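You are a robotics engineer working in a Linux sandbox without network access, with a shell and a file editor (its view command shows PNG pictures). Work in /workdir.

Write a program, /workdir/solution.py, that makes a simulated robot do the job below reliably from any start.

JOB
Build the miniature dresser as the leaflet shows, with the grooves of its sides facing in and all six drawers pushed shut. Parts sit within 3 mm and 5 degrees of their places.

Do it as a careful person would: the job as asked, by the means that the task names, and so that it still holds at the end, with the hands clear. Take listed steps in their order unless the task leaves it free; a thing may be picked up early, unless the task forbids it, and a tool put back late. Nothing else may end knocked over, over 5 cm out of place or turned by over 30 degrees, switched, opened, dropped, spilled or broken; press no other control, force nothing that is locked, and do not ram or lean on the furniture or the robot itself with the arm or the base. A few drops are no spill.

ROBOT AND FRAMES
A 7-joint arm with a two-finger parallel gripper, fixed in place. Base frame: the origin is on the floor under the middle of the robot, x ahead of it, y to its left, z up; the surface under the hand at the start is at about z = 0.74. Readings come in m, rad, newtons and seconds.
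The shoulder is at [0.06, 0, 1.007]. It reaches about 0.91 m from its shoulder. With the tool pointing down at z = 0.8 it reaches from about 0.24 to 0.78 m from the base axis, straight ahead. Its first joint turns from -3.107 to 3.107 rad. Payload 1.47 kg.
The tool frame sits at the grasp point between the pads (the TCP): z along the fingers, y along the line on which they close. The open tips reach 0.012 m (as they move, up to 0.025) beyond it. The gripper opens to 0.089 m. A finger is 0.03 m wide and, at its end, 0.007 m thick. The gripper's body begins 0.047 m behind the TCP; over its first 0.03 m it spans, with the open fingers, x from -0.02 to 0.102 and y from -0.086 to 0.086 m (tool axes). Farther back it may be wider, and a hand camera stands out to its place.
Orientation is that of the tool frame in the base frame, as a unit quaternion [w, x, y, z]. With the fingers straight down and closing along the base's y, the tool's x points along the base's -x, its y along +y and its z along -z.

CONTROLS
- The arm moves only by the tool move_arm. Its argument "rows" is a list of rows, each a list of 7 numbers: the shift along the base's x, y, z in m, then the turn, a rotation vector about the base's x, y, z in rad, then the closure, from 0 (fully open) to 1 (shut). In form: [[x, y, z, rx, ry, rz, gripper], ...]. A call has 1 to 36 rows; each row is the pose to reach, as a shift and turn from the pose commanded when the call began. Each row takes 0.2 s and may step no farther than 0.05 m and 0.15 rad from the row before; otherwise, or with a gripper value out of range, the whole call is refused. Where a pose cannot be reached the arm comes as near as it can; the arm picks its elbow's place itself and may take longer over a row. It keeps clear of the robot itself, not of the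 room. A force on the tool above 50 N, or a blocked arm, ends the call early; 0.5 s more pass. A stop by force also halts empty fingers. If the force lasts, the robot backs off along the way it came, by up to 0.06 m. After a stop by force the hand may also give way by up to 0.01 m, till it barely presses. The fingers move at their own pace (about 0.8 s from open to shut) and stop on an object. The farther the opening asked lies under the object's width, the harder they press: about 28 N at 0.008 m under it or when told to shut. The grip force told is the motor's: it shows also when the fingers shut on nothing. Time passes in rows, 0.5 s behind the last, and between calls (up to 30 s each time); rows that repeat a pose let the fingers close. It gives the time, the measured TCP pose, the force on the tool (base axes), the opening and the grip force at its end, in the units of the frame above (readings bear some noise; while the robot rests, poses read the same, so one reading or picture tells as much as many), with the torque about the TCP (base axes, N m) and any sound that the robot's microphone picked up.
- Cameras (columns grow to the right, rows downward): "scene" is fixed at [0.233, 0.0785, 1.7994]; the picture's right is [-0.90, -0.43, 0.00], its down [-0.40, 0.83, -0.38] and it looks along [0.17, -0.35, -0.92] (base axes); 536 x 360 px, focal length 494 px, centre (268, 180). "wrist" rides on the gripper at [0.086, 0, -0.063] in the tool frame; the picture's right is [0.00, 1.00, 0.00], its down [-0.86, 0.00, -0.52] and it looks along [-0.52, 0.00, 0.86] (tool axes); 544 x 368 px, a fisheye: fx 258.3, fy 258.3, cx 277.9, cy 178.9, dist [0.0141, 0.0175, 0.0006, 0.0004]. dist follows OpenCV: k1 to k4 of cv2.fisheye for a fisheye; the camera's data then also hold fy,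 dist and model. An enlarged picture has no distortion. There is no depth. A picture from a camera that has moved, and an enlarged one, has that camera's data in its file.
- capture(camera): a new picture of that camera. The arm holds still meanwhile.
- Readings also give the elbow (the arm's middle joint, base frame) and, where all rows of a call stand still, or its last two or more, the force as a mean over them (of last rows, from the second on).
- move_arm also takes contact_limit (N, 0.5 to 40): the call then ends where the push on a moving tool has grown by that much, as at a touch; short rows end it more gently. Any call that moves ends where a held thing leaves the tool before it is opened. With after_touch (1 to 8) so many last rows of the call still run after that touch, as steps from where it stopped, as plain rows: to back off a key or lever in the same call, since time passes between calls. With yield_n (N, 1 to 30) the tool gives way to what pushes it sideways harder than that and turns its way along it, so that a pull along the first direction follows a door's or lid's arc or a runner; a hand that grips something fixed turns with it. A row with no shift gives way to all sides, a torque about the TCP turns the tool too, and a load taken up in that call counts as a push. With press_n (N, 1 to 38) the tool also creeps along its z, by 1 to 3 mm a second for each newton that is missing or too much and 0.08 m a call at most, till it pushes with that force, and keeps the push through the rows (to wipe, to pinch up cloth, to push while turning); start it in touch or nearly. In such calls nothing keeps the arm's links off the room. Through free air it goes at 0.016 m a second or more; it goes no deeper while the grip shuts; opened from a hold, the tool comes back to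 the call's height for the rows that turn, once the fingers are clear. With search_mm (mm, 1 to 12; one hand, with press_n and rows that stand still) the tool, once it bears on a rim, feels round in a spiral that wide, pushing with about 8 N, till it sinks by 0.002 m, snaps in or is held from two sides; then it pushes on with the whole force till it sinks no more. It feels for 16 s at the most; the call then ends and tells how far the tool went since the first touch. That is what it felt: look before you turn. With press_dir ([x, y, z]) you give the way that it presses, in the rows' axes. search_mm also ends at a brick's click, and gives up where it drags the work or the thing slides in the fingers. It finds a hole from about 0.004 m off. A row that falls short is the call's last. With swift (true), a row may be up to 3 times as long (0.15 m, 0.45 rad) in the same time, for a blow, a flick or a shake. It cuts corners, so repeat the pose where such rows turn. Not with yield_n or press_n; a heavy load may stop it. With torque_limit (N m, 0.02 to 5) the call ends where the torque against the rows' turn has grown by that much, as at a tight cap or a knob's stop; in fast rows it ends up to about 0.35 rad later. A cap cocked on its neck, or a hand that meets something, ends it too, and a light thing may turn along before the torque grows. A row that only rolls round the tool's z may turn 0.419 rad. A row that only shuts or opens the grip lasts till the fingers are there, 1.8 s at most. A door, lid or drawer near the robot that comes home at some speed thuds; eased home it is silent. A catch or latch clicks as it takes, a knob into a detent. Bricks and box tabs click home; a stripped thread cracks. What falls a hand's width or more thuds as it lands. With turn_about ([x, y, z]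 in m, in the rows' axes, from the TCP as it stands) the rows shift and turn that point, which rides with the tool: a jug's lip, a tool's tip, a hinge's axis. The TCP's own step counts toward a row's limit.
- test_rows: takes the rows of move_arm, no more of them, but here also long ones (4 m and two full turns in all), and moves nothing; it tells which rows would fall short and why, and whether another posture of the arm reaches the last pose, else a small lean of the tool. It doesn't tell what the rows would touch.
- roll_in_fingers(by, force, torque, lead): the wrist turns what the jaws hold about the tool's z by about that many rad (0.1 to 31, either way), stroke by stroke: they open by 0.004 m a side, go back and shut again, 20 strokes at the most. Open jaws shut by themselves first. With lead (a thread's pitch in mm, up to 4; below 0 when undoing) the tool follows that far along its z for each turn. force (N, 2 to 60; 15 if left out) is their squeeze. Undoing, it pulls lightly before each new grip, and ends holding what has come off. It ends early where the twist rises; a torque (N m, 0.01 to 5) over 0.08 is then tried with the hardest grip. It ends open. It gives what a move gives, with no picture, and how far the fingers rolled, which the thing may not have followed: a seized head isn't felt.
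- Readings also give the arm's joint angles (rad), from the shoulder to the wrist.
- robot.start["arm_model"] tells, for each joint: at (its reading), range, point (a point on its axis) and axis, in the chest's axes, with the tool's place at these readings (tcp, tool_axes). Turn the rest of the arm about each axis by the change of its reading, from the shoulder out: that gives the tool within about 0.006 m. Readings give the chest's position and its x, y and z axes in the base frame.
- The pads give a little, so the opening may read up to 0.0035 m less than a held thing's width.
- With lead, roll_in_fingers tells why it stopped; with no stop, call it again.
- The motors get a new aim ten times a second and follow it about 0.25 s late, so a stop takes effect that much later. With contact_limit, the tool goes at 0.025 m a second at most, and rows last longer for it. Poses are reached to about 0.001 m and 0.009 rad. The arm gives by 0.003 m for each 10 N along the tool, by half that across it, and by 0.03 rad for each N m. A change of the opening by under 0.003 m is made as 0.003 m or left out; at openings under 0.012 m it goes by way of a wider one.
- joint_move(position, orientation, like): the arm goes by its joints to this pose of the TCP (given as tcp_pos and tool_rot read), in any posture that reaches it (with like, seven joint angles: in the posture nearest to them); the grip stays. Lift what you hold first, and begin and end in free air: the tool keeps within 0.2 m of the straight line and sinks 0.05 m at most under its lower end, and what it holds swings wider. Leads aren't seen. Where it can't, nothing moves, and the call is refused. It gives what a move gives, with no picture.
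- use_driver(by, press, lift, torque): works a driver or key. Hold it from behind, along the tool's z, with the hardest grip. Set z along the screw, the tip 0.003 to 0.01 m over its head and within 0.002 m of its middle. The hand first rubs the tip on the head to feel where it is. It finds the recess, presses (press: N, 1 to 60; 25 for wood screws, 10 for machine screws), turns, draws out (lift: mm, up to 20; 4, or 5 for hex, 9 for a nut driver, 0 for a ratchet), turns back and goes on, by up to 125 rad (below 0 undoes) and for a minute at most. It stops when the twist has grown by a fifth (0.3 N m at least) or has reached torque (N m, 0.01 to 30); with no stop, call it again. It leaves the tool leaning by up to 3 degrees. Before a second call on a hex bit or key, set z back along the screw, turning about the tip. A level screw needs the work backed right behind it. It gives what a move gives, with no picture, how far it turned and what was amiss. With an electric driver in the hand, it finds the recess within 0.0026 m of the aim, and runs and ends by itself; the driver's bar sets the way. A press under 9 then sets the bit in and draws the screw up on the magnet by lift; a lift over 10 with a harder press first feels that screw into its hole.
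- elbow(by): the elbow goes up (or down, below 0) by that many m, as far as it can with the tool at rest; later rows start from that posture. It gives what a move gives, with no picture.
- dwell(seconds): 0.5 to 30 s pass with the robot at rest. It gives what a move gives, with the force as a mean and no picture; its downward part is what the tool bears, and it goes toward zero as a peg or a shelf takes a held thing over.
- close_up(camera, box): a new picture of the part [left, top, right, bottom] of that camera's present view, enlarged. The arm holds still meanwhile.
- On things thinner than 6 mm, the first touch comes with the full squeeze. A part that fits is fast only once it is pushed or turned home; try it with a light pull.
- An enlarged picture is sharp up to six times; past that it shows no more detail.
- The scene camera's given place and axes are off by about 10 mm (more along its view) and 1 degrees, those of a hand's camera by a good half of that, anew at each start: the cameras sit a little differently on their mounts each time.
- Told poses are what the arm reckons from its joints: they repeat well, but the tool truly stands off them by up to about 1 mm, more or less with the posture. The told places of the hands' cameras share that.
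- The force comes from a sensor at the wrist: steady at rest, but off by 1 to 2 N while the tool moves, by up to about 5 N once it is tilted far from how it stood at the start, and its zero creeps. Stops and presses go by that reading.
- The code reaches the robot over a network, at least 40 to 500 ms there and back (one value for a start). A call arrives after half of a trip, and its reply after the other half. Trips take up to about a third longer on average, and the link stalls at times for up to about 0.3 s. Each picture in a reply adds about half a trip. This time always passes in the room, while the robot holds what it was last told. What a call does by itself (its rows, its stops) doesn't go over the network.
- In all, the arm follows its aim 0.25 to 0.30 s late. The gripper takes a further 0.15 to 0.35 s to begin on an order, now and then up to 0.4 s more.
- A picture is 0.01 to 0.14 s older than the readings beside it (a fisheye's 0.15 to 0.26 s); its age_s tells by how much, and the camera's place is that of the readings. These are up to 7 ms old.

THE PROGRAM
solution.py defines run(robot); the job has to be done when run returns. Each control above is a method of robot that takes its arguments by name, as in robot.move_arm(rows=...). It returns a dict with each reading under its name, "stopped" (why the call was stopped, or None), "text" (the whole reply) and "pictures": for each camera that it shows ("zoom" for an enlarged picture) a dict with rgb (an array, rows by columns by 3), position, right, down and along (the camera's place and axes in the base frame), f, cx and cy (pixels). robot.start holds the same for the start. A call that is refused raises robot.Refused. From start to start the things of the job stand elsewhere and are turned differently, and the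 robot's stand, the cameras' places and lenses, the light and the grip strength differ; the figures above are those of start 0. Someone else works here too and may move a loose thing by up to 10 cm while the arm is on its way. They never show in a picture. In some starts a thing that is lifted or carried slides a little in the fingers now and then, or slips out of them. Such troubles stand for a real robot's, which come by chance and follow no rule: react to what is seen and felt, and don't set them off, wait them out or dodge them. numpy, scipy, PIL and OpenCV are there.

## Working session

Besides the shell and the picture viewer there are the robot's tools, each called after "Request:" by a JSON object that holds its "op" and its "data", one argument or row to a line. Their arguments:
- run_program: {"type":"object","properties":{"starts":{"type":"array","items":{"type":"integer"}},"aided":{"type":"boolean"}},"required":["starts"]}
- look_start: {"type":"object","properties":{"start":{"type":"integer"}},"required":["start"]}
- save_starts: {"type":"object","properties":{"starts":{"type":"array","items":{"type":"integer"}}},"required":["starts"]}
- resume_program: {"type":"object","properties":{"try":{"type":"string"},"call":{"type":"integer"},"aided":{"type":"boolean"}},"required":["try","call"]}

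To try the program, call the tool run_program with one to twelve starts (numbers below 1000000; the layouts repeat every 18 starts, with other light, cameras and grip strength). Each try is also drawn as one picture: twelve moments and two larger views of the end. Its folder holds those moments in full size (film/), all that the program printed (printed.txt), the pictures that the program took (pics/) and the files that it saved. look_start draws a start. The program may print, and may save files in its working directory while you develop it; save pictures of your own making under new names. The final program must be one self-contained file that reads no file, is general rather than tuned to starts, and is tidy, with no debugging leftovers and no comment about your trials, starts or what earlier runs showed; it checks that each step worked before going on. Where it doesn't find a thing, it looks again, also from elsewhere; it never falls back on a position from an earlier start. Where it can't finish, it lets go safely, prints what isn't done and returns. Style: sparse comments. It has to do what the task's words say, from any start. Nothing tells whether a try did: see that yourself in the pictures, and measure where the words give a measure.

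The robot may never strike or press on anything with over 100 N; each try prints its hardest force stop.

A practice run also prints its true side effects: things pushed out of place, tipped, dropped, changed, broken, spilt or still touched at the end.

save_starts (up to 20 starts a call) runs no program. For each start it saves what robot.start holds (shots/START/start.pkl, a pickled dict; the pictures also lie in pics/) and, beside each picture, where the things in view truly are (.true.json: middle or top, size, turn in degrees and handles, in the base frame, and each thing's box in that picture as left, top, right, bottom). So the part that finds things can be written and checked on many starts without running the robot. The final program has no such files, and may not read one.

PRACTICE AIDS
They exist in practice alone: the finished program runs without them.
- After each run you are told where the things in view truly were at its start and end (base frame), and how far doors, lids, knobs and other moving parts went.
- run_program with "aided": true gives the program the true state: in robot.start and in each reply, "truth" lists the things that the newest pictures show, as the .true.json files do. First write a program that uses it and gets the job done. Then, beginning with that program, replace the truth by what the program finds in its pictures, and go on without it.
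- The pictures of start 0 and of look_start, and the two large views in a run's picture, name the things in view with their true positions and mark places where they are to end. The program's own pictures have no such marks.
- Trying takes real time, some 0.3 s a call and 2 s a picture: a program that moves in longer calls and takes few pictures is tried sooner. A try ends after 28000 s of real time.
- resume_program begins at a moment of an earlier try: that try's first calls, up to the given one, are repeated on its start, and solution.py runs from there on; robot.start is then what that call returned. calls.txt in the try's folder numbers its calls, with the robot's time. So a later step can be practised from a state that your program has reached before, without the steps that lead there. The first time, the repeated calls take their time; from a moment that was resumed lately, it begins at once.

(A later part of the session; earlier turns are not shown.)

```bash
cd /workdir; cat src/40_arm.py src/50_bench.py
```

```text
# ---------------------------------------------------------------- the arm

class Trouble(Exception):
    """A step didn't work out; the caller looks again and retries."""


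class Chain:
    """The arm's kinematics, for choosing postures."""

    def __init__(self, start):
        model = start["arm_model"]
        chest = frame(np.transpose(start["chest axes"]), start["chest position"])
        self.at, (self.low, self.high) = np.array(model["at"]), np.transpose(model["range"])
        self.points, self.axes = apply(chest, np.array(model["point"])), np.array(model["axis"]) @ chest[:3, :3].T
        self.axes /= norm(self.axes, axis=1)[:, None]
        self.tool = chest @ frame(Rotation.from_matrix(np.transpose(model["tool_axes"])).as_matrix(), model["tcp"])
        self.shoulder = self.points[0]

    def forward(self, joints):
        m, points, axes = np.eye(4), [], []
        for point, axis, angle in zip(self.points, self.axes, joints - self.at):
            points.append(apply(m, point))
            axes.append(m[:3, :3] @ axis)
            rot = cv2.Rodrigues(axis * angle)[0]
            m = m @ frame(rot, point - rot @ point)
        return m @ self.tool, np.array(points), np.array(axes)

    def solve(self, goal, seed):
        """Joints for the pose, with the elbow as upright as the limits allow; None if out of reach."""
        low, high = self.low + 0.1, self.high - 0.1
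        # The arm bridges the small gap in its wrist's roll by itself, with a swing of the elbow.
        low[3], low[6], high[6] = 0.62, -3.19, 3.19
        q, lean = np.clip(seed, low, high), 0.004 * np.array([0, 0, 1, 0, 0.5, 0, 0])
        for _ in range(40):
            pose, points, axes = self.forward(q)
            miss = np.r_[goal[:3, 3] - pose[:3, 3], 0.3 * cv2.Rodrigues(goal[:3, :3] @ pose[:3, :3].T)[0][:, 0]]
            rates = np.vstack([np.cross(axes, pose[:3, 3] - points).T, 0.3 * axes.T, np.diag(lean)])
            wanted, free = np.r_[miss, -lean * q], np.ones(7, bool)
            for _ in range(3):
                j = rates * free
                d = np.linalg.solve(j.T @ j + 1e-4 * np.eye(7), j.T @ wanted)
                stuck = free & ((q <= low) & (d < 0) | (q >= high) & (d > 0))
                if not stuck.any():
                    break
                free &= ~stuck
            q = np.clip(q + d * min(1.0, 0.5 / max(np.abs(d).max(), 1e-9)), low, high)
            if np.abs(d).max() < 3e-3:
                break
        near_body = q[0] > 1.8 and q[1] > 0.75
        return q if norm(miss) < 2 * MM and abs(q[2]) < 1.3 and not near_body else None

    def postures(self, goal):
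        wrist = goal[:3, 3] - 0.25 * goal[:3, 2] - self.shoulder
        if norm(wrist) > 0.75:
            return []
        seed = np.array([np.arctan2(wrist[1], wrist[0]), 0, 0, 1.6, 0, 1.5, 0])
        x = self.forward(seed)[0][:3, :3].T @ goal[:3, 0]
        roll = np.arctan2(x[1], x[0])
        rolls = [roll] if abs(roll) < 2.4 else [roll, roll - np.sign(roll) * 2 * np.pi]
        found = [self.solve(goal, np.r_[seed[:6], r]) for r in rolls]
        return sorted((q for q in found if q is not None), key=lambda q: abs(q[2]) + 0.5 * abs(q[6]))

    def line(self, first, last, shares):
        """The tool's poses on the direct way between two postures."""
        return [self.forward(first + s * (last - first))[0] for s in shares]

    def sweep(self, first, last):
        """The poses between the ends of that way, a row apart at the most."""
        shares = np.linspace(0, 1, 21)
        poses = self.line(first, last, shares)
        rows = np.cumsum([0] + [max(np.divide(gap(a, b), (40, 7.6))) for a, b in zip(poses, poses[1:])])
        return self.line(first, last, np.interp(np.linspace(0, rows[-1], int(rows[-1]) + 2), rows, shares)[1:-1])


def apart(a, b):
    """How much two postures differ, leaving aside turns of two joints that cancel each other."""
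    d = a - b
    return np.abs([d[0] + d[2], d[1], d[3], d[5], d[4] + d[6]]).max()


def between(a, b, share):
    rot = cv2.Rodrigues(rotvec(b @ inv(a)) * share)[0]
    return frame(rot @ a[:3, :3], a[:3, 3] + (b[:3, 3] - a[:3, 3]) * share)


class Arm:
    def __init__(self, robot):
        self.robot, self.chain = robot, Chain(robot.start)
        self.closure, self.mount, self.lens = 0.0, np.eye(4), View(robot.start["pictures"]["wrist"])
        self.read(robot.start)
        self.aim = self.pose

    def read(self, reply):
        w, x, y, z = reply["tool_rot"]
        self.pose = frame(Rotation.from_quat([x, y, z, w]).as_matrix(), reply["tcp_pos"])
        self.opening, self.joints = reply["gripper_width"] / MM, np.array(reply["joint angles"])
        self.stopped = reply["stopped"]

    def move(self, *legs, touch=None):
        """Straight moves; a leg is (pose, mm for each row). True if the last pose was reached."""
        path, last = [], self.aim
        for goal, pace in legs:
            length, angle = gap(last, goal)
            count = max(1, int(np.ceil(max(length / pace, angle / min(8.4, max(1.0, 0.4 * pace))))))
            path += [between(last, goal, (k + 1) / count) for k in range(count)]
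            last = goal
        options = {"contact_limit": float(touch)} if touch else {}
        while path:
            part = list(itertools.takewhile(lambda p: gap(self.aim, p)[1] < 150, path[:36]))
            path = path[len(part):]
            rows = [[*(p[:3, 3] - self.aim[:3, 3]), *rotvec(p @ inv(self.aim)), self.closure] for p in part]
            self.read(self.robot.move_arm(rows=np.array(rows).tolist(), **options))
            self.aim = part[-1]
            length, angle = gap(self.aim, self.pose)
            if self.stopped or length > 5 or angle > 2.5:
                self.aim = self.pose
                return False
        return True

    def go(self, goal, pace=30):
        """A straight move through free air, made good once if it falls short."""
        if not self.move((goal, pace)) and (self.stopped or not self.move((goal, pace))):
            raise Trouble(f"the arm didn't get there ({self.stopped or 'out of reach'})")

    def grip(self, opening):
        self.closure = float(np.clip(1 - opening / 88.9, 0, 1))
        self.move((self.aim, 1))

    def repose(self, joints):
        """Takes up the posture nearest to these joints, with the tool's pose unchanged."""
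        x, y, z, w = Rotation.from_matrix(self.aim[:3, :3]).as_quat().tolist()
        try:
            self.read(self.robot.joint_move(position=self.aim[:3, 3].tolist(), orientation=[w, x, y, z],
                                            like=joints.tolist()))
        except self.robot.Refused:
            return
        if self.stopped:
            self.aim = self.pose
            raise Trouble(f"the arm was stopped ({self.stopped})")

    def view(self, picture):
        view = View(picture, self.pose, self.opening)
        view.pose = view.mounted(self.mount)
        return view

    def settle(self):
        self.read(self.robot.dwell(seconds=0.5))
        length, angle = gap(self.aim, self.pose)
        if length > 1.2 or angle > 0.7:
            self.aim = self.pose

    def zoom(self, middle, half):
        half = np.minimum(np.clip(half, 46, 170), np.minimum(middle, self.lens.size - middle))
        area = np.rint(np.r_[middle - half, middle + half]).astype(int).tolist()
        return self.view(self.robot.close_up(camera="wrist", box=area)["pictures"]["zoom"])

    def look(self):
        """A wide picture of what lies before the wrist camera."""
        self.settle()
        return self.zoom(self.lens.centre, 135)

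    def look_at(self, points, margin=6):
        """An enlarged wrist picture of these points, with a margin in mm."""
        self.settle()
        seen = apply(inv(self.pose @ self.mount @ CAMERA), points)
        pixels = self.lens.pixels(seen).clip([4, 4], self.lens.size - [5, 24])
        return self.zoom((pixels.min(axis=0) + pixels.max(axis=0)) / 2,
                         np.ptp(pixels, axis=0).max() / 2 + self.lens.f * margin * MM / norm(seen, axis=1).min())


# ---------------------------------------------------------------- what stands where

class Bench:
    """The known parts, with clearance checks, routes and measurements.

    `home` is the dresser's frame as it was first found, and stays with the board. The base is loose, so `site`
    follows it.
    """

    def __init__(self, robot):
        self.robot, self.arm = robot, Arm(robot)
        self.home, self.base, self.parts = np.eye(4), Part(KINDS["base"], np.eye(4)), []
        self.held, self.hold, self.racks, self.stands = None, np.eye(4), np.zeros((0, 3)), []
        self.floor, self.board_hue, self.leaflet = TABLE, None, leaflet(-330, 330, 105)
        self.failed, self.setbacks, self.dice = [], 0, np.random.default_rng(0)

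    @property
    def site(self):
        return self.base.pose

    @property
    def board(self):
        return self.home[2, 3] + BOARD * MM

    @property
    def built(self):
        return [self.base] + [p for p in self.parts if p.slot]

    @property
    def loose(self):
        return [p for p in self.parts if not p.slot and p is not self.held]

    def cloud(self, *skip):
        """Points on everything that the hand may meet."""
        sheet = np.linspace(*self.leaflet.edges.swapaxes(0, 1), 40).reshape(-1, 3)
        return np.vstack([apply(self.home, sheet)] + [apply(p.pose, p.kind.bulk.skin) for p in [self.base] + self.parts
                                                      if p is not self.held and p not in skip])

    def clearance(self, body, pose, cloud):
        corners = apply(inv(self.home) @ pose, body.corners)
        return min(body.distance(apply(inv(pose), cloud)), corners[:, 2].min() / MM - self.floor,
                   DECK.depth(corners).min() / MM, self.leaflet.depth(corners).min() / MM)

    def free(self, tool, cloud):
        """Clearance (mm) of the hand as it is now, and of what it holds, with the tool at this pose."""
        least = self.clearance(Hand.at(self.arm.opening), tool, cloud)
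        return min(least, self.clearance(self.held.kind.bulk, tool @ self.hold, cloud)) if self.held else least

    # ------------------------------------------------------------ routes

    def perch(self, tool, joints, height, cloud):
        """A roomy pose at this height, over the given one or beside it, with a free way to it and its posture."""
        rise = max(0.0, self.home[2, 3] + height * MM - tool[2, 3])
        inward = np.r_[(self.arm.chain.shoulder - tool[:3, 3])[:2], 0]
        least, best, most = min(self.free(tool, cloud), 6) - 0.5, None, 0
        for pull in sorted({0, 30 * MM, 0.3 * rise, 0.6 * rise, rise, -0.4 * rise}, key=lambda p: (p < 0, p)):
            high = frame(pos=pull * inward / norm(inward) + [0, 0, rise]) @ tool
            room = self.free(high, cloud)
            posture = self.arm.chain.solve(high, joints) if room > most else None
            if posture is not None and apart(posture, joints) < 1.2 and all(
                    self.free(between(tool, high, s), cloud) > least for s in np.linspace(0.2, 0.95, 9) ** 2):
                best, most = (high, posture), room + 3
            if most > 28:
                break
        return best

    def route(self, goal, joints, cloud):
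        """The lowest roomy way between two perches, else the least tight: its share of the room wanted, its poses
        and its last posture."""
        arm, best = self.arm, (0, None, None)
        for height in (50, 80, 120, 160, 200, 215, 230, 260, 300, 340, 380):
            first = self.perch(arm.aim, arm.joints, height, cloud)
            second = first and self.perch(goal, joints, height, cloud)
            if second:
                way = [first[0], *arm.chain.sweep(first[1], second[1]), second[0]]
                slack = min(self.free(pose, cloud) / (12 + 50 * s * (1 - s))
                            for pose, s in zip(way, np.linspace(0, 1, len(way))))
                best = max(best, (slack, way, second[1]), key=lambda r: r[0])
                if slack > 1:
                    break
        return best

    def repose(self, joints, cloud):
        """Takes up the planned posture if the arm has strayed from it, high enough for the hand's swing."""
        arm, low = self.arm, self.arm.aim
        swing = arm.chain.line(arm.joints, joints, np.linspace(0, 1, 9))
        for rise in (0, 40, 80, 130) if np.abs(joints - arm.joints).max() > 0.3 else ():
            up = shift(z=rise)
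            if min(self.free(up @ pose, cloud) for pose in swing) > 18 and arm.chain.solve(up @ low, joints) is not None:
                if rise:
                    arm.go(up @ low)
                arm.repose(joints)
                if rise:
                    arm.go(low)
                return

    def travel(self, goal, joints, least=0.45):
        """Rises as far as needed, swings over, and comes down to the goal."""
        arm, cloud = self.arm, self.cloud()
        if apart(joints, arm.joints) > 0.35 or any(
                self.free(between(arm.aim, goal, s), cloud) < 8 for s in np.linspace(0, 1, 8)):
            slack, way, posture = self.route(goal, joints, cloud)
            if slack < least:
                raise Trouble("there is no free way")
            if not arm.move((way[0], 30), *((pose, 48 if slack > 1 else 14) for pose in way)):
                raise Trouble(f"the arm was stopped on its way ({arm.stopped or 'out of reach'})")
            self.repose(posture, cloud)
        if not np.allclose(arm.aim, goal):
            arm.go(goal)

    def vantage(self, point, distance, side, lean):
        """The tool's pose from which the camera looks at the point from this far."""
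        rot = (self.home @ turn("z", side) @ DOWN @ turn("y", -lean))[:3, :3]
        return frame(rot, point - rot @ (CAMERA @ shift(z=distance))[:3, 3])

    def posture(self, goal):
        found = self.arm.chain.postures(goal)
        return min(found, key=lambda q: 4 * abs(q[2]) + np.abs(q - self.arm.joints).max()) if found else None

    def visit(self, goals):
        """Goes to the first of these poses that can be reached in free air."""
        cloud = self.cloud()
        for goal in goals:
            joints = self.posture(goal) if self.free(goal, cloud) > 15 else None
            if joints is not None and abs(joints[2]) < 0.5 and 0.8 < joints[3] < 2.8:
                try:
                    self.travel(goal, joints, 0.8)
                    return True
                except Trouble:
                    pass
        return False

    def overlook(self, point, distance):
        """Brings the camera over a point, as upright as the reach allows and with little turning."""
        goals = [(tilt, self.vantage(point, distance, side, tilt - 31))
                 for tilt in (0, 10, 20, 30, 42) for side in range(0, 360, 30)]
        goals.sort(key=lambda g: 5 * g[0] + gap(self.arm.aim, g[1])[1])
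        return self.visit(goal for _, goal in goals)

    # ------------------------------------------------------------ measurements

    def covers(self, view, part):
        """The bodies that may hide this part in the view."""
        camera, eye, found = inv(view.pose), view.pose[:3, 3], []
        ray = part.centre - eye
        for other in ([] if part.kind is self.base.kind else [self.base]) + self.parts:
            share = np.clip((other.centre - eye) @ ray / (ray @ ray), 0, 1)
            if other is not part and (norm(eye + share * ray - other.centre)
                                      < other.kind.bulk.radius + share * part.kind.bulk.radius):
                found.append((other.kind.bulk, camera @ other.pose))
        if view.tool is not None:
            found.append((Hand.at(view.opening).shown, camera @ view.tool))
        return found

    def fit(self, parts, views, pivot, sigma, shape=None):
        """Fits these parts, as one rigid group, to the views; `motion` is how far they were off."""
        sigma = np.r_[spread(*sigma), [0.7 * MM] * 2 * len(views) * (len(views) > 1)]
        sights = [(view, shape or part.kind.bulk,
                   lambda d, k=6 + 2 * i, a=inv(view.pose) @ pivot, b=inv(pivot) @ part.pose:
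                   frame(pos=np.r_[d[k:k + 2], 0, 0, 0][:3]) @ a @ twist(d) @ b,
                   self.covers(view, part)) for i, view in enumerate(views) for part in parts]
        fit = Fit(sights, sigma)
        fit.motion = pivot @ twist(fit.d) @ inv(pivot)
        return fit

    def measure(self, part, views, sigma, shape=None):
        """Fits one part, with its doubts given in the dresser's axes."""
        fit = self.fit([part], views, frame(self.site[:3, :3], part.centre), sigma, shape)
        fit.pose = fit.motion @ part.pose
        return fit

    def study(self, part, view, pivot, sigma):
        """Fits one part to a view from the hand.

        Of a thin part that is seen edge on, the long edges fix its plane, and the short ones its place within that.
        """
        was, within = part.pose, np.array([True, False, True, False, True, False])
        if part.kind.thin and abs(was[:3, 1] @ pivot[:3, 1]) > 0.7:
            part.pose = self.fit([part], [view], pivot, np.where(within, 0.1, sigma)).motion @ was
            fit = self.fit([part], [view], pivot, np.where(within, sigma, 0.1), part.kind.shape.stressed(0.1, 3, 0.1))
        else:
            fit = self.fit([part], [view], pivot, sigma)
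        fit.pose, part.pose = fit.motion @ part.pose, was
        return fit

    def calibrate(self):
        """Looks at the base from all round, to learn its pose and how the camera truly sits on the hand."""
        views, seen = [], []
        for side, lean in ((90, -28), (45, 12), (0, -25), (-45, 12), (-90, -28), (-135, -10), (135, -10), (180, -28)):
            if len(views) < 5 and self.visit([self.vantage(self.home[:3, 3], 240, side, lean)]):
                view = self.arm.look_at(self.base.corners, 20)
                fit = self.measure(self.base, [view], (7, 7, 5, 1, 1, 1.5))
                if fit.support > 0.55:
                    views.append(view)
                    seen.append(apply(inv(view.pose) @ fit.pose, BASE.corners))
                    self.home = self.base.pose = level(between(self.home, fit.pose, 1 / len(views)))
        if len(views) < 3:
            raise Trouble("the base can't be seen well")
        home = self.home
        sigma = np.concatenate([spread(10, 10, 10, 0.1, 0.1, 3), spread(6, 6, 6, 0.7, 0.7, 0.7)]
                               + [spread(0.25, 0.25, 0.25, 0.04, 0.04, 0.04)] * len(views))
        sights = [(view, BASE, lambda d, v=view, k=12 + 6 * i:
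                   inv(v.mounted(twist(d[6:12] + d[k:k + 6]))) @ home @ twist(d[:6]), self.covers(view, self.base))
                  for i, view in enumerate(views)]

        def misses(x):
            pixels = [v.pixels(apply(pose(x * sigma), BASE.corners)) - v.pixels(corners)
                      for (v, _, pose, _), corners in zip(sights, seen)]
            return np.r_[np.ravel(pixels), x]

        fit = Fit(sights, sigma, least_squares(misses, 0 * sigma).x * sigma, search=False)
        self.home = self.base.pose = home @ twist(fit.d[:6])
        self.arm.mount = twist(fit.d[6:12])

    def follow(self, place):
        """Slides the dresser, with all that is fitted to it, over the board to this pose."""
        moved = level(inv(self.site) @ place)
        moved[2, 3] = 0
        motion = self.site @ moved @ inv(self.site)
        for part in self.built:
            part.pose = motion @ part.pose

    def match(self, view, slot):
        """Fits the dresser's carcass, as far as it stood before this slot's turn, to a view."""
        parts = [p for p in self.built if not p.slot or not (p.slot.slides or p.slot is slot)]
        pivot = self.site @ slot.at(slot.stroke / 2)
        fit = widen(lambda sigma: self.fit(parts, [view], pivot, sigma),
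                    (1.5, 1.5, 0.5, 0.1, 0.1, 0.6), (0.62, 0.04, (6, 6, 0.5, 0.1, 0.1, 3)))
        fit.pose = fit.motion @ self.site
        return fit
```

```bash
cd /workdir; cat src/60_scout.py src/65_plan.py
```

```text
# ---------------------------------------------------------------- looking for the parts

class Scout(Bench):
    """Finds the base and the loose parts."""

    STATIONS = ([(x, 5) for x in (-340, -155, 30, 215, 400)] + [(x, -150) for x in (400, 215, 30, -155, -340)],
                [(x, y) for x, y in zip(np.linspace(-420, 460, 12), itertools.cycle((40, -190)))])

    def find_base(self):
        arm, template = self.arm, Template(BASE, UPRIGHT)
        room, start = shift(z=WORKTOP - TABLE), arm.pose
        self.floor = min(275, (start[2, 3] - room[2, 3]) / MM - 45)
        views = [View(self.robot.start["pictures"]["scene"]), arm.view(self.robot.start["pictures"]["wrist"])]
        shoulder, (x, y, _) = frame(pos=arm.chain.shoulder), start[:3, 3] - arm.chain.shoulder
        for heading in (0, 40, -40, 75, -75, 0):
            guesses = [g for v in views for g in Chart([v], room, ((-300, 860), (-860, 860)), 4).find(template, 2)]
            for score, pose in sorted(guesses, key=lambda g: -g[0])[:3]:
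                self.home = self.base.pose = pose
                if score > 0.28 and self.overlook(pose[:3, 3], 420) and self.confirm_base(template):
                    self.floor = ABOVE_ALL
                    return
            self.visit([shoulder @ turn("z", heading - np.arctan2(y, x) / DEG) @ inv(shoulder) @ start])
            views = [View(self.robot.capture(camera="scene")["pictures"]["scene"]), arm.look()]
        raise Trouble("the dresser's base wasn't found")

    def confirm_base(self, template):
        view = self.arm.look_at(self.base.corners, 50)
        pose = Chart([view], self.home, ((-160, 160), (-160, 160))).find(template, 1)[0][1]
        # The guess may be off by the width of a mortise.
        guesses = [Part(self.base.kind, pose @ shift(x) @ turn("z", angle)) for x in (0, -9, 9) for angle in (0, 180)]
        best = max((self.measure(guess, [view], (3, 3, 8, 0.5, 0.5, 1.5)) for guess in guesses), key=lambda f: f.support)
        if best.support > 0.65:
            self.home = self.base.pose = level(best.pose)
        return best.support > 0.65

    def find_dresser(self, slot):
        """Looks for the dresser round its last place, in case it has been pushed away."""
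        if not self.overlook(self.base.centre, 380):
            return
        view, was = self.arm.look_at(self.base.corners, 120), self.site
        topped = any(p.kind.name == "top" for p in self.built)
        template = Template(TOP, UPRIGHT, HEIGHT - BOARD) if topped else Template(BASE, UPRIGHT)
        fits = []
        for pose in [was] + [pose for _, pose in Chart([view], was, ((-130, 130), (-130, 130))).find(template, 3)]:
            self.follow(pose if pose[:3, 0] @ was[:3, 0] > 0 else pose @ turn("z", 180))
            fits.append(self.match(view, slot))
        best = max(fits, key=lambda f: f.support)
        self.follow(best.pose if best.support > 0.5 else was)

    def survey(self, spots):
        views = []
        for x, y in spots:
            if self.overlook(apply(self.home, np.array([x, y, BOARD]) * MM), 310):
                if self.arm.opening < 85:
                    self.arm.grip(89)
                views.append(self.arm.look())
        return views

    def get_bearings(self, views):
        """Learns the board's hue in this light, and where the foot of the leaflet's white sheet stands."""
        board = np.random.default_rng(0).uniform(DECK.points.min(axis=0), DECK.points.max(axis=0), (500, 3))
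        board[:, 2] = BOARD * MM
        self.board_hue = np.median(self.hues(self.base, board, views), axis=0)
        x, y = np.meshgrid(np.arange(-400, 400, 4.0), np.arange(100, 170, 2.0))
        points, votes = apply(self.home, np.stack([x, y, 0 * x + TABLE], axis=-1).reshape(-1, 3) * MM), 0
        for view in views:
            pixels = view.project(points).reshape(*x.shape, 2)
            _, green, blue = np.moveaxis(view.sample(pixels) + 4, -1, 0)
            white = (np.log(green / blue) < self.board_hue[1] - 0.12) & (green > 45)
            votes = votes + view.within(pixels) * np.where(white, 1, -1)
        columns = (votes > 0).sum(axis=0) > 1
        xs, feet = x[0, columns], y[(votes > 0).argmax(axis=0)[columns], 0]
        if len(xs) > 80:
            slope, foot = theilslopes(feet, xs, method="joint")[:2]
            xs = xs[np.abs(feet - foot - slope * xs) < 5]
            if np.ptp(xs) > 400:
                self.leaflet = leaflet(xs[0] - 10, xs[-1] + 10, (foot + slope * xs).min() - 4)

    # ------------------------------------------------------------ judging a guess

    def hidden(self, part, eye, pose=None):
        """The share of a part that the others hide from the eye, where it lies or at this pose."""
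        points = apply(part.pose if pose is None else pose, part.kind.shape.skin[::7])
        hidden = np.zeros(len(points), bool)
        for other in [self.base] + self.parts:
            if other is not part and norm(other.centre - points.mean(axis=0)) < 0.2:
                back = inv(other.pose)
                hidden |= other.kind.shape.hides(apply(back, eye), apply(back, points))
        return hidden.mean()

    def showing(self, part, views, share=0.5):
        """The views that take in this share of a part, and in which little stands before it."""
        return [v for v in views
                if v.within(v.project(part.corners)).mean() > share and self.hidden(part, v.pose[:3, 3]) < 0.6]

    def hues(self, part, points, views):
        """The hues that the views show at these points of a part."""
        colours = [np.zeros((0, 3))]
        for view in views:
            seen = apply(inv(view.pose) @ part.pose, points)
            pixels = view.pixels(seen)
            shown = view.within(pixels)
            for body, pose in self.covers(view, part):
                back = inv(pose)
                shown &= ~body.hides(back[:3, 3], apply(back, seen))
            if shown.any():
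                colours.append(view.sample(pixels[shown, None])[:, 0])
        return -np.diff(np.log(np.vstack(colours) + 4), axis=1)

    def likeness(self, part, views):
        """How well the part's picture agrees with its wood, from 0 to 1."""
        middle, doubt = part.kind.wood
        off = (self.hues(part, part.kind.shape.core, views) - self.board_hue - middle) / doubt
        return np.exp(-0.5 * (off ** 2).sum(axis=1)).sum() / max(1, len(off))

    def judge(self, part, views):
        """Fits a guess to the views, allowing for a tilt if need be, and gives its quality.

        The standing back gets an allowance, as its rack hides one of its long edges.
        """
        views = self.showing(part, views)
        if not views:
            return 0.0
        fit = widen(lambda sigma: self.measure(part, views, sigma), (2, 2, 2, 2, 2, 3), (0.65, 0.08, (2, 2, 6, 9, 9, 3)))
        part.pose = fit.pose
        allowance = 1.18 if part.kind.name == "back" and abs(part.pose[2, 1]) < 0.5 else 1.0
        return allowance * (fit.support + fit.balance) / 2 * min(1.0, 0.5 + self.likeness(part, views))

    @staticmethod
    def underside(pose, views):
        """True if a drawer should show its hollow in this pose, but no view finds a change of shade inside its rim."""
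        steps = []
        for view in views:
            eye = apply(inv(pose), view.pose[:3, 3])
            if eye[2] > 0.45 * norm(eye):
                shades = np.log(view.sample(view.project(apply(pose, RIM)).reshape(-1, 2, 2)).mean(axis=2) + 4)
                steps.append(np.abs(np.diff(shades)).mean())
        return max(steps, default=1) < 0.18

    def identify(self, part, views, margin=0.0):
        """Makes the part whichever of its look-alikes the views bear out best. True if it stays as it was."""
        kind, pose, options = part.kind, part.pose, []
        for part.kind, turned in itertools.product(kind.twins, kind.turns):
            part.pose = pose @ turned
            fit = self.measure(part, views, (1.2, 1.2, 1.2, 1.5, 1.5, 1.5))
            unchanged = part.kind is kind and any(np.allclose(turned, same) for same in kind.same)
            refuted = kind.name == "drawer" and self.underside(fit.pose, views)
            options.append((fit.evidence + margin * unchanged - 100 * refuted, unchanged, part.kind, fit.pose))
        _, unchanged, part.kind, part.pose = max(options, key=lambda o: o[0])
        return unchanged

    def inspect(self, part, views, doubtful):
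        """Adds the views that a guess lacks: both faces of what stands on edge, a closer one of what is in doubt."""
        thin = part.pose[:3, np.argmin(part.kind.shape.high - part.kind.shape.low)]
        for normal in (thin, -thin) if abs(thin[2]) < 0.5 else ():
            rays = [v.pose[:3, 3] - part.centre for v in self.showing(part, views, 0.9)]
            if not any(0.28 < normal @ ray / norm(ray) < 0.7 for ray in rays):
                x, y, _ = normal @ self.home[:3, :3]
                if self.visit(self.vantage(part.centre, 280, np.arctan2(x, -y) / DEG + swing, tilt - 31)
                              for tilt in (26, 18) for swing in (20, -20, 45, -45)):
                    views.append(self.arm.look_at(part.corners, 50))
        if doubtful and self.overlook(part.centre, 260):
            views.append(self.arm.look_at(part.corners, 25))

    # ------------------------------------------------------------ searching

    def lacking(self, kind):
        return sum(p.kind is kind for p in self.parts) < kind.count

    def overlaps(self, part):
        core = apply(part.pose, part.kind.shape.core)
        return any(np.mean([s.depth(apply(inv(other.pose), core)) < 1.2 * MM for s in other.kind.shape.solids], axis=1)
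                   .sum() > 0.2 for other in [self.base] + self.parts if norm(other.centre - part.centre) < 0.1)

    def search(self, views, area):
        """Adds the parts that are lacking, as far as the views show them in the area."""
        chart, guesses = Chart(views, self.home, area, 2.5), []
        # A doubtful guess at a part's usual rest has to wait, and compete with those at its other rests.
        for rests, least in ((slice(0, 1), 0.56), (slice(1, None), 0.38)):
            fresh = [Part(kind, pose) for kind in KINDS.values() if self.lacking(kind)
                     for rest in kind.rests[rests] for _, pose in chart.find(Template(kind.bulk, *rest), 20)]
            guesses += [(self.judge(part, views), part) for part in fresh
                        if not self.overlaps(part) and self.likeness(part, views) > 0.3]
            for quality, part in sorted(guesses, key=lambda g: -g[0]):
                if quality < least or self.overlaps(part) or not any(map(self.lacking, part.kind.twins)):
                    continue
                self.inspect(part, views, quality < 0.56)
                self.identify(part, self.showing(part, views))
                if self.lacking(part.kind) and self.judge(part, views) > 0.47:
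                    self.parts.append(part)

    def review(self, count, centre=None):
        """Looks round a place, then everywhere, until it is known where so many parts lie."""
        self.floor, rounds = ABOVE_ALL, list(self.STATIONS)
        if centre is not None:
            x, y, _ = apply(inv(self.home), centre) / MM
            rounds.insert(0, [(x - 65, y + 40), (x + 65, y + 40), (x, y - 70)])
            rounds = [np.clip(spots + self.dice.normal(0, 12, np.shape(spots)), (-440, -210), (480, 50))
                      for spots in rounds]
        for spots in rounds:
            views = self.survey(spots)
            if not views:
                continue
            if self.board_hue is None:
                self.get_bearings(views)
            for part in self.loose:
                if self.showing(part, views, 0.95) and self.judge(part, views) < 0.45:
                    self.parts.remove(part)
            low, high = np.clip([np.min(spots, axis=0) - 150, np.max(spots, axis=0) + 150], (-560, -270), (580, 150))
            self.search(views, list(zip(low, high)))
            if len(self.parts) >= count:
                break
        self.floor = TABLE

    def note_racks(self):
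        """Racks stay behind where the parts were found: blocks beside those that stand, strips under the others."""
        for part in self.parts:
            shape, points = part.kind.shape, apply(part.pose, part.kind.shape.skin)
            thin = part.pose[:3, np.argmin(shape.high - shape.low)]
            if part.kind.name in ("top", "shelf"):
                self.racks = np.vstack([self.racks, points * [1, 1, 0] + [0, 0, self.board]])
            elif part.kind.name != "drawer":
                feet = points[points[:, 2] < self.board + 12 * MM]
                self.racks = np.vstack([self.racks, *(feet + d * MM * thin for d in (-7, 0, 7))])


# ---------------------------------------------------------------- choosing how to take and bring a part

class Pick:
    """A way to take a part: its pose (of those that look alike), the grasp, and the room at each finger."""

    def __init__(self, part, pose, grasp, room, cost):
        self.part, self.grasp, self.room, self.cost = part, grasp, room, cost
        self.joints, self.hold, self.slid, self.rack = None, inv(grasp.pose), False, None
        self.aim(pose)

    def aim(self, pose):
        self.pose, self.tool = pose, pose @ self.grasp.pose

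    def legs(self):
        """The tool's way in, up to where it grips."""
        return [(self.tool @ shift(z=-45), 10), (self.tool, 5)]

    def stations(self):
        return [self.tool @ shift(z=-STANDOFF), self.tool, shift(z=25) @ self.tool]


class Hook(Pick):
    """A pick of a fallen back: the lower finger goes under its rim at a slope, and raises it about its far edge."""

    def __init__(self, part, pose, rim, hand, slope, board):
        (self.rim, self.across), self.hand, self.slope, self.board = rim, hand, slope, board
        self.full = 22 - 11 * abs(hand[0, 2])
        super().__init__(part, pose, Grasp(self.rim @ shift(z=self.full) @ hand @ shift(z=-tip(4)), 4), 13, 0)

    def aim(self, pose):
        """The finger goes as far under the rim as the board allows."""
        self.pose, self.bite = pose, 0.0
        spare = (apply(self.phase(0)[1], Hand.at(4 + 2 * self.room).corners)[:, 2].min() - self.board) / MM
        self.bite = min(self.full - 9, (spare - 1) / np.sin(self.slope * DEG))
        self.inward = (pose @ self.rim)[:3, 2] * [1, 1, 0]
        self.tool = shift(*(-5 * self.inward)) @ self.phase(0)[1]

    def phase(self, share):
        """The back's and the tool's poses at this share of the way up."""
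        hinge, opening = self.rim @ shift(0, -2, self.across), 4 + 2 * self.room
        start = np.arcsin(-(self.pose @ hinge)[2, 2]) / DEG
        angle, drop = share * max(0.0, 65 - start), apply(self.pose, BACK.corners)[:, 2].min() - self.board
        pose = frame(pos=(0, 0, -share * max(0.0, drop))) @ self.pose @ hinge @ turn("x", angle)
        return pose @ inv(hinge), (pose @ shift(z=-self.across) @ turn("x", max(7.0, self.slope - start - angle))
                                   @ shift(0, opening / 2, self.bite + share * (self.full - self.bite)) @ self.hand
                                   @ shift(z=-tip(opening)))

    def legs(self):
        arc = [(shift(*(3 * (1 - s) * self.inward)) @ self.phase(s)[1], 3 if s else 2) for s in np.linspace(0, 1, 9)]
        return [(self.tool @ shift(z=-25), 8), (self.tool, 2)] + arc

    def stations(self):
        return [self.tool @ shift(z=-STANDOFF), self.tool, self.phase(0.5)[1], self.phase(1)[1]]


Way = collections.namedtuple("Way", "joints cost stop")


def tight(clearance):
    return max(0.0, 5 - clearance) ** 2 / 8


def awkward(q):
    return abs(q[2]) + 2 * max(0, 0.9 - q[3]) + 2 * max(0, q[3] - 2.7) + 2 * max(0, abs(q[6]) - 2.7)


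class Planner(Scout):
    def strain(self, poses):
        """A posture that carries the tool through these poses, with its cost; None if there is none."""
        best = None
        for first in self.arm.chain.postures(poses[0]):
            path = [first] + [self.arm.chain.solve(pose, first) for pose in poses[1:]]
            if all(q is not None and apart(q, first) < 1.2 for q in path):
                cost = 0.15 * apart(first, self.arm.joints) + max(map(awkward, path))
                if best is None or cost < best.cost:
                    best = Way(first, cost, 0)
        return best

    def way_in(self, slot, part, grasp, need):
        """How to fit a part that is held like this; None if it can't be done."""
        cloud, first = self.cloud(part), self.site @ slot.approach @ grasp.pose
        shut, wide = Hand.at(grasp.width), Hand.at(grasp.width + 8)
        if self.hidden(part, (first @ CAMERA)[:3, 3], self.site @ slot.approach) > 0.3:
            return None
        for stop in slot.stops:
            last = self.site @ slot.at(stop) @ grasp.pose
            coming = [between(first, last, s) for s in (0, 0.5, 1)]
            leaving = coming if slot.slides else [last @ shift(z=-back) for back in (0, 15, 35)]
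            clear = min(self.clearance(hand, pose, cloud) for hand, poses in ((shut, coming), (wide, leaving))
                        for pose in poses)
            way = self.strain([first, last, shift(z=25) @ first]) if clear > need else None
            if way:
                return Way(way.joints, way.cost + tight(clear) + 0.1 * (stop - slot.stops[0]), stop)
        return None

    def way_down(self, part, pose, grasp):
        """How to set down a part that is held like this; None if it can't be done."""
        cloud, tool = self.cloud(part), pose @ grasp.pose
        clear = min(self.clearance(Hand.at(grasp.width + more), tool @ shift(z=-back), cloud)
                    for more, back in ((0, 0), (8, 0), (8, 25)))
        return self.strain([shift(z=25) @ tool, tool, tool @ shift(z=-STANDOFF)]) if clear > 0.8 else None

    def raised(self, part, pose, grasp):
        """The grasp, moved up until the fingers clear what the part lies on; None if too little is left to hold."""
        rise = 1.7 - self.clearance(Hand.at(grasp.width), pose @ grasp.pose, np.zeros((0, 3)))
        if rise <= 0:
            return grasp
        moved = inv(pose) @ shift(z=rise) @ pose @ grasp.pose
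        x, y, z = apply(inv(moved), part.kind.shape.points).T / MM
        held = (np.abs(x) < 14) & (y > grasp.width / 2 - 1.5) & (np.abs(z - tip(grasp.width) + 10) < 9)
        return Grasp(moved, grasp.width, grasp.cost + rise / 10) if held.sum() >= 5 else None

    def picks(self, part, grasps):
        """The ways to take this part with a clear hand, whether in reach or not."""
        cloud, others = self.cloud(), self.cloud(part)
        for same, grasp in itertools.product(part.kind.same, grasps):
            pose = part.pose @ same
            grasp = (pose @ grasp.pose)[2, 2] < -0.6 and self.raised(part, pose, grasp)
            if not grasp:
                continue
            tool = pose @ grasp.pose
            clear, room = max((min(self.clearance(Hand.at(grasp.width + 2 * room), tool @ shift(z=-back), cloud)
                                   for back in (0, 25)), room) for room in (9, 7, 5, 3.5))
            clear = min(clear, self.clearance(Hand.at(grasp.width), tool, others))
            if clear > 1.5 and self.clearance(Hand.at(grasp.width + 4), tool, cloud) > 1:
                pick = Pick(part, pose, grasp, room, grasp.cost + tight(clear))
                pick.cost += self.risk(pick)
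                yield pick

    def risk(self, pick):
        """What speaks against a pick: a hidden part, a rack where the fingers go, and failures of its like."""
        eye = (pick.tool @ shift(z=-STANDOFF) @ CAMERA)[:3, 3]
        racked = Hand.at(pick.grasp.width + 2 * pick.room).distance(apply(inv(pick.tool), self.racks)) < 0.5
        failures = sum(np.all(np.less(gap(pick.tool, other), (8, 4))) for other in self.failed)
        return 2 * (self.hidden(pick.part, eye) + racked + failures)

    def choose(self, picks, onward):
        """The cheapest pick in reach for which there is a way onward."""
        best = None
        for pick in sorted(picks, key=lambda p: p.cost):
            if best and pick.cost >= best.cost:
                break
            way = self.strain(pick.stations())
            then = way and onward(pick)
            if then:
                pick.joints, pick.cost = way.joints, pick.cost + way.cost + then.cost
                best = pick if best is None or pick.cost < best.cost else best
        return best

    def blockers(self, slot, grasp=None):
        """The loose parts that lie where a part would come in, or the hand that holds it so."""
        bodies = [(slot.kind.bulk, pose) for pose in (slot.approach, slot.at(slot.stroke))]
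        if grasp and slot.slides:
            bodies += [(Hand.at(grasp.width + 8), pose @ grasp.pose) for pose in (slot.approach, slot.at(slot.stops[0]))]
        return [p for p in self.loose if any(
            body.distance(apply(inv(self.site @ pose) @ p.pose, p.kind.bulk.skin)) < 5 for body, pose in bodies)]

    def plan(self, slot, parts):
        blockers = self.blockers(slot)
        picks = [pick for part in parts if all(b is part for b in blockers)
                 for pick in self.picks(part, slot.kind.grasps)]
        need = 0.5 - 0.8 * min(self.setbacks, 3)
        return self.choose(picks, lambda pick: self.way_in(slot, pick.part, pick.grasp, need))

    def plan_flat(self, rails):
        return self.choose([pick for rail in rails for pick in self.picks(rail, FLAT)],
                           lambda pick: self.way_down(pick.part, self.site @ LEDGE, pick.grasp))

    def hooks(self, back):
        """The ways to raise a fallen back with a clear hand."""
        cloud, hand = self.cloud(back), Hand.at(30)
        low = np.vstack([cloud, self.racks])
        poses = [pose for same in back.kind.same if (pose := back.pose @ same)[2, 1] > 0]
        for pose, rim, skew, side, slope in itertools.product(poses, RIMS, SKEWS, (0, 180), (32, 40, 50, 60)):
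            hook = Hook(back, pose, rim, turn("y", skew) @ turn("z", side), slope, self.board)
            grip = hook.bite + 22 - hook.full
            if grip > 4 and all(self.clearance(hand, tool, low) > 0.3 for tool in (hook.tool, hook.phase(0)[1])):
                way = [hook.phase(share) for share in (0.3, 0.65, 1)] + [(pose, hook.tool @ shift(z=-STANDOFF))]
                if all(self.clearance(hand, tool, cloud) > 4 and BACK.distance(apply(inv(at), cloud)) > -1.5
                       for at, tool in way):
                    off = abs(apply(inv(rim[0]), BACK.middle)[0]) / (60 * MM)
                    hook.cost = off + abs(skew) / 40 + 12 / (grip * np.cos(slope * DEG)) + self.risk(hook)
                    yield hook

    def way_to_rack(self, pick):
        """How to stand a fallen part in an empty rack; None if it can't be done."""
        part, kind, ways = pick.part, pick.part.kind, []
        cloud, turns = self.cloud(part), kind.same + [kind.turned("z", 180)] * (len(kind.same) == 1)
        for stand, turned, along in itertools.product(self.stands, turns, (0, 20, -20) if kind.thin else (0,)):
            pose = stand.pose @ shift(x=along) @ turned
            tool = pose @ pick.grasp.pose
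            if (stand.kind is kind and tool[2, 2] < -0.6 and kind.bulk.distance(apply(inv(pose), cloud)) > 2
                    and Hand.at(pick.grasp.width + 8).distance(apply(inv(tool), self.racks)) > 3
                    and (way := self.way_down(part, pose, pick.grasp))):
                ways.append((Way(way.joints, way.cost + abs(along) / 40, 0), pose))
        if not ways:
            return None
        way, pose = min(ways, key=lambda w: w[0].cost)
        pick.rack = pose, way.joints
        return way

    def plan_rack(self, parts):
        """A pick of a fallen part that lets it be stood in a rack, from where it can be taken well."""
        fallen = [part for part in parts if abs(part.pose[2, 2]) < 0.95 and any(s.kind is part.kind for s in self.stands)]
        picks = [pick for part in fallen for pick in self.picks(part, part.kind.grasps)]
        return (self.choose(picks, self.way_to_rack)
                or self.choose([hook for part in fallen if part.kind.thin for hook in self.hooks(part)], self.way_to_rack))

    def free_places(self, part, taken, may_stay):
        """Spots on the open board, the handiest first."""
        spots = np.array([(x, y) for x in range(-360, 391, 15) for y in range(-185, 61, 15) if abs(x) > 135 or y < -165])
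        points = apply(self.home, np.c_[spots, np.zeros(len(spots))] * MM)
        room = taken.query(points[:, :2])[0] / MM
        reach, way = norm(points[:, :2] - self.arm.chain.shoulder[:2], axis=1), norm(points - part.centre, axis=1)
        found = []
        for k in np.argsort(8 * np.abs(reach - 0.48) + (45 + part.kind.bulk.radius / MM - room).clip(0) / 20 + way):
            if room[k] > 52 and (may_stay or way[k] > 0.07) and all(norm(spots[k] - other) > 50 for other in found):
                found.append(spots[k])
        return found[:6]

    @staticmethod
    def stages(part):
        """The ways to set a part down that a turn of the hand allows and that leave it no worse, the best first."""
        ups = np.array([(part.pose @ same)[2, :3] for same in part.kind.same])
        stages = [(rot, grasps) for rot, grasps in STAGES.get(part.kind.name, ())
                  if rot[2, 2] > ups[:, 2].max() - 0.7 and (ups @ rot[2, :3]).max() > -0.5]
        return sorted(stages, key=lambda stage: -2 * stage[0][2, 2] - (ups @ stage[0][2, :3]).max())

    @staticmethod
    def from_above(part):
        """Upright grasps across a part, however it lies."""
        shape, found = part.kind.bulk, []
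        for k, along, side in itertools.product(range(3), (0, -0.22, 0.22), (90, 270)):
            axis = part.pose[:3, k] * (shape.high - shape.low)[k]
            tool = frame(pos=part.centre + along * axis) @ turn("z", np.arctan2(axis[1], axis[0]) / DEG + side) @ DOWN
            x, y, z = apply(inv(tool) @ part.pose, shape.skin).T / MM
            y, z = y[np.abs(x) < 15], z[np.abs(x) < 15]
            depth = min(z.max(), z.min() + 30)
            low, high = y[z <= depth].min(), y[z <= depth].max()
            if abs(part.pose[2, k]) < 0.7 and high - low < 70:
                tool = tool @ shift(0, (low + high) / 2, depth - tip(high - low))
                found.append(Grasp(inv(part.pose) @ tool, high - low, 3 * abs(along)))
        return found

    def plan_stage(self, part, grasps, stages):
        """A pick and a resting pose on the open board, by one of these grasps and stages."""
        was, picks = part.pose, list(self.picks(part, grasps))
        taken = cKDTree(np.vstack([self.cloud(part), self.racks])[:, :2])
        spots = self.free_places(part, taken, any(then for _, then in stages)) if picks else ()
        for (rot, then), spot in itertools.product(stages, spots):
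            goals, aslant = [], np.abs(rot[2, :3]).max() < 0.92
            for yaw in range(0, 360, 30):
                part.pose = self.home @ shift(*spot) @ turn("z", yaw) @ resting(part.kind.bulk, rot)
                if taken.query(apply(part.pose, part.kind.bulk.skin)[:, :2])[0].min() < (38 if aslant else 14) * MM:
                    continue
                if not then:
                    goals.append((gap(was, part.pose)[1], part.pose))
                elif later := self.choose(self.picks(part, then), lambda pick: Way(None, 0, 0)):
                    goals.append((later.cost, part.pose))
            part.pose = was
            for _, goal in sorted(goals, key=lambda g: g[0]):
                if pick := self.choose(map(copy.copy, picks), lambda p: self.way_down(part, goal, p.grasp)):
                    return pick, goal
        return None

    def plan_move(self, slot, part):
        """Plans a move after which the part is easier to fit, or is out of the way, or at least can settle."""
        stages = [(rot, then if part.kind is slot.kind else None) for rot, then in self.stages(part)]
        return (self.plan_stage(part, HANDLES.get(part.kind.name, ()), stages)
                or self.plan_stage(part, self.from_above(part), [(frame((inv(self.home) @ part.pose)[:3, :3]), None)]))
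```

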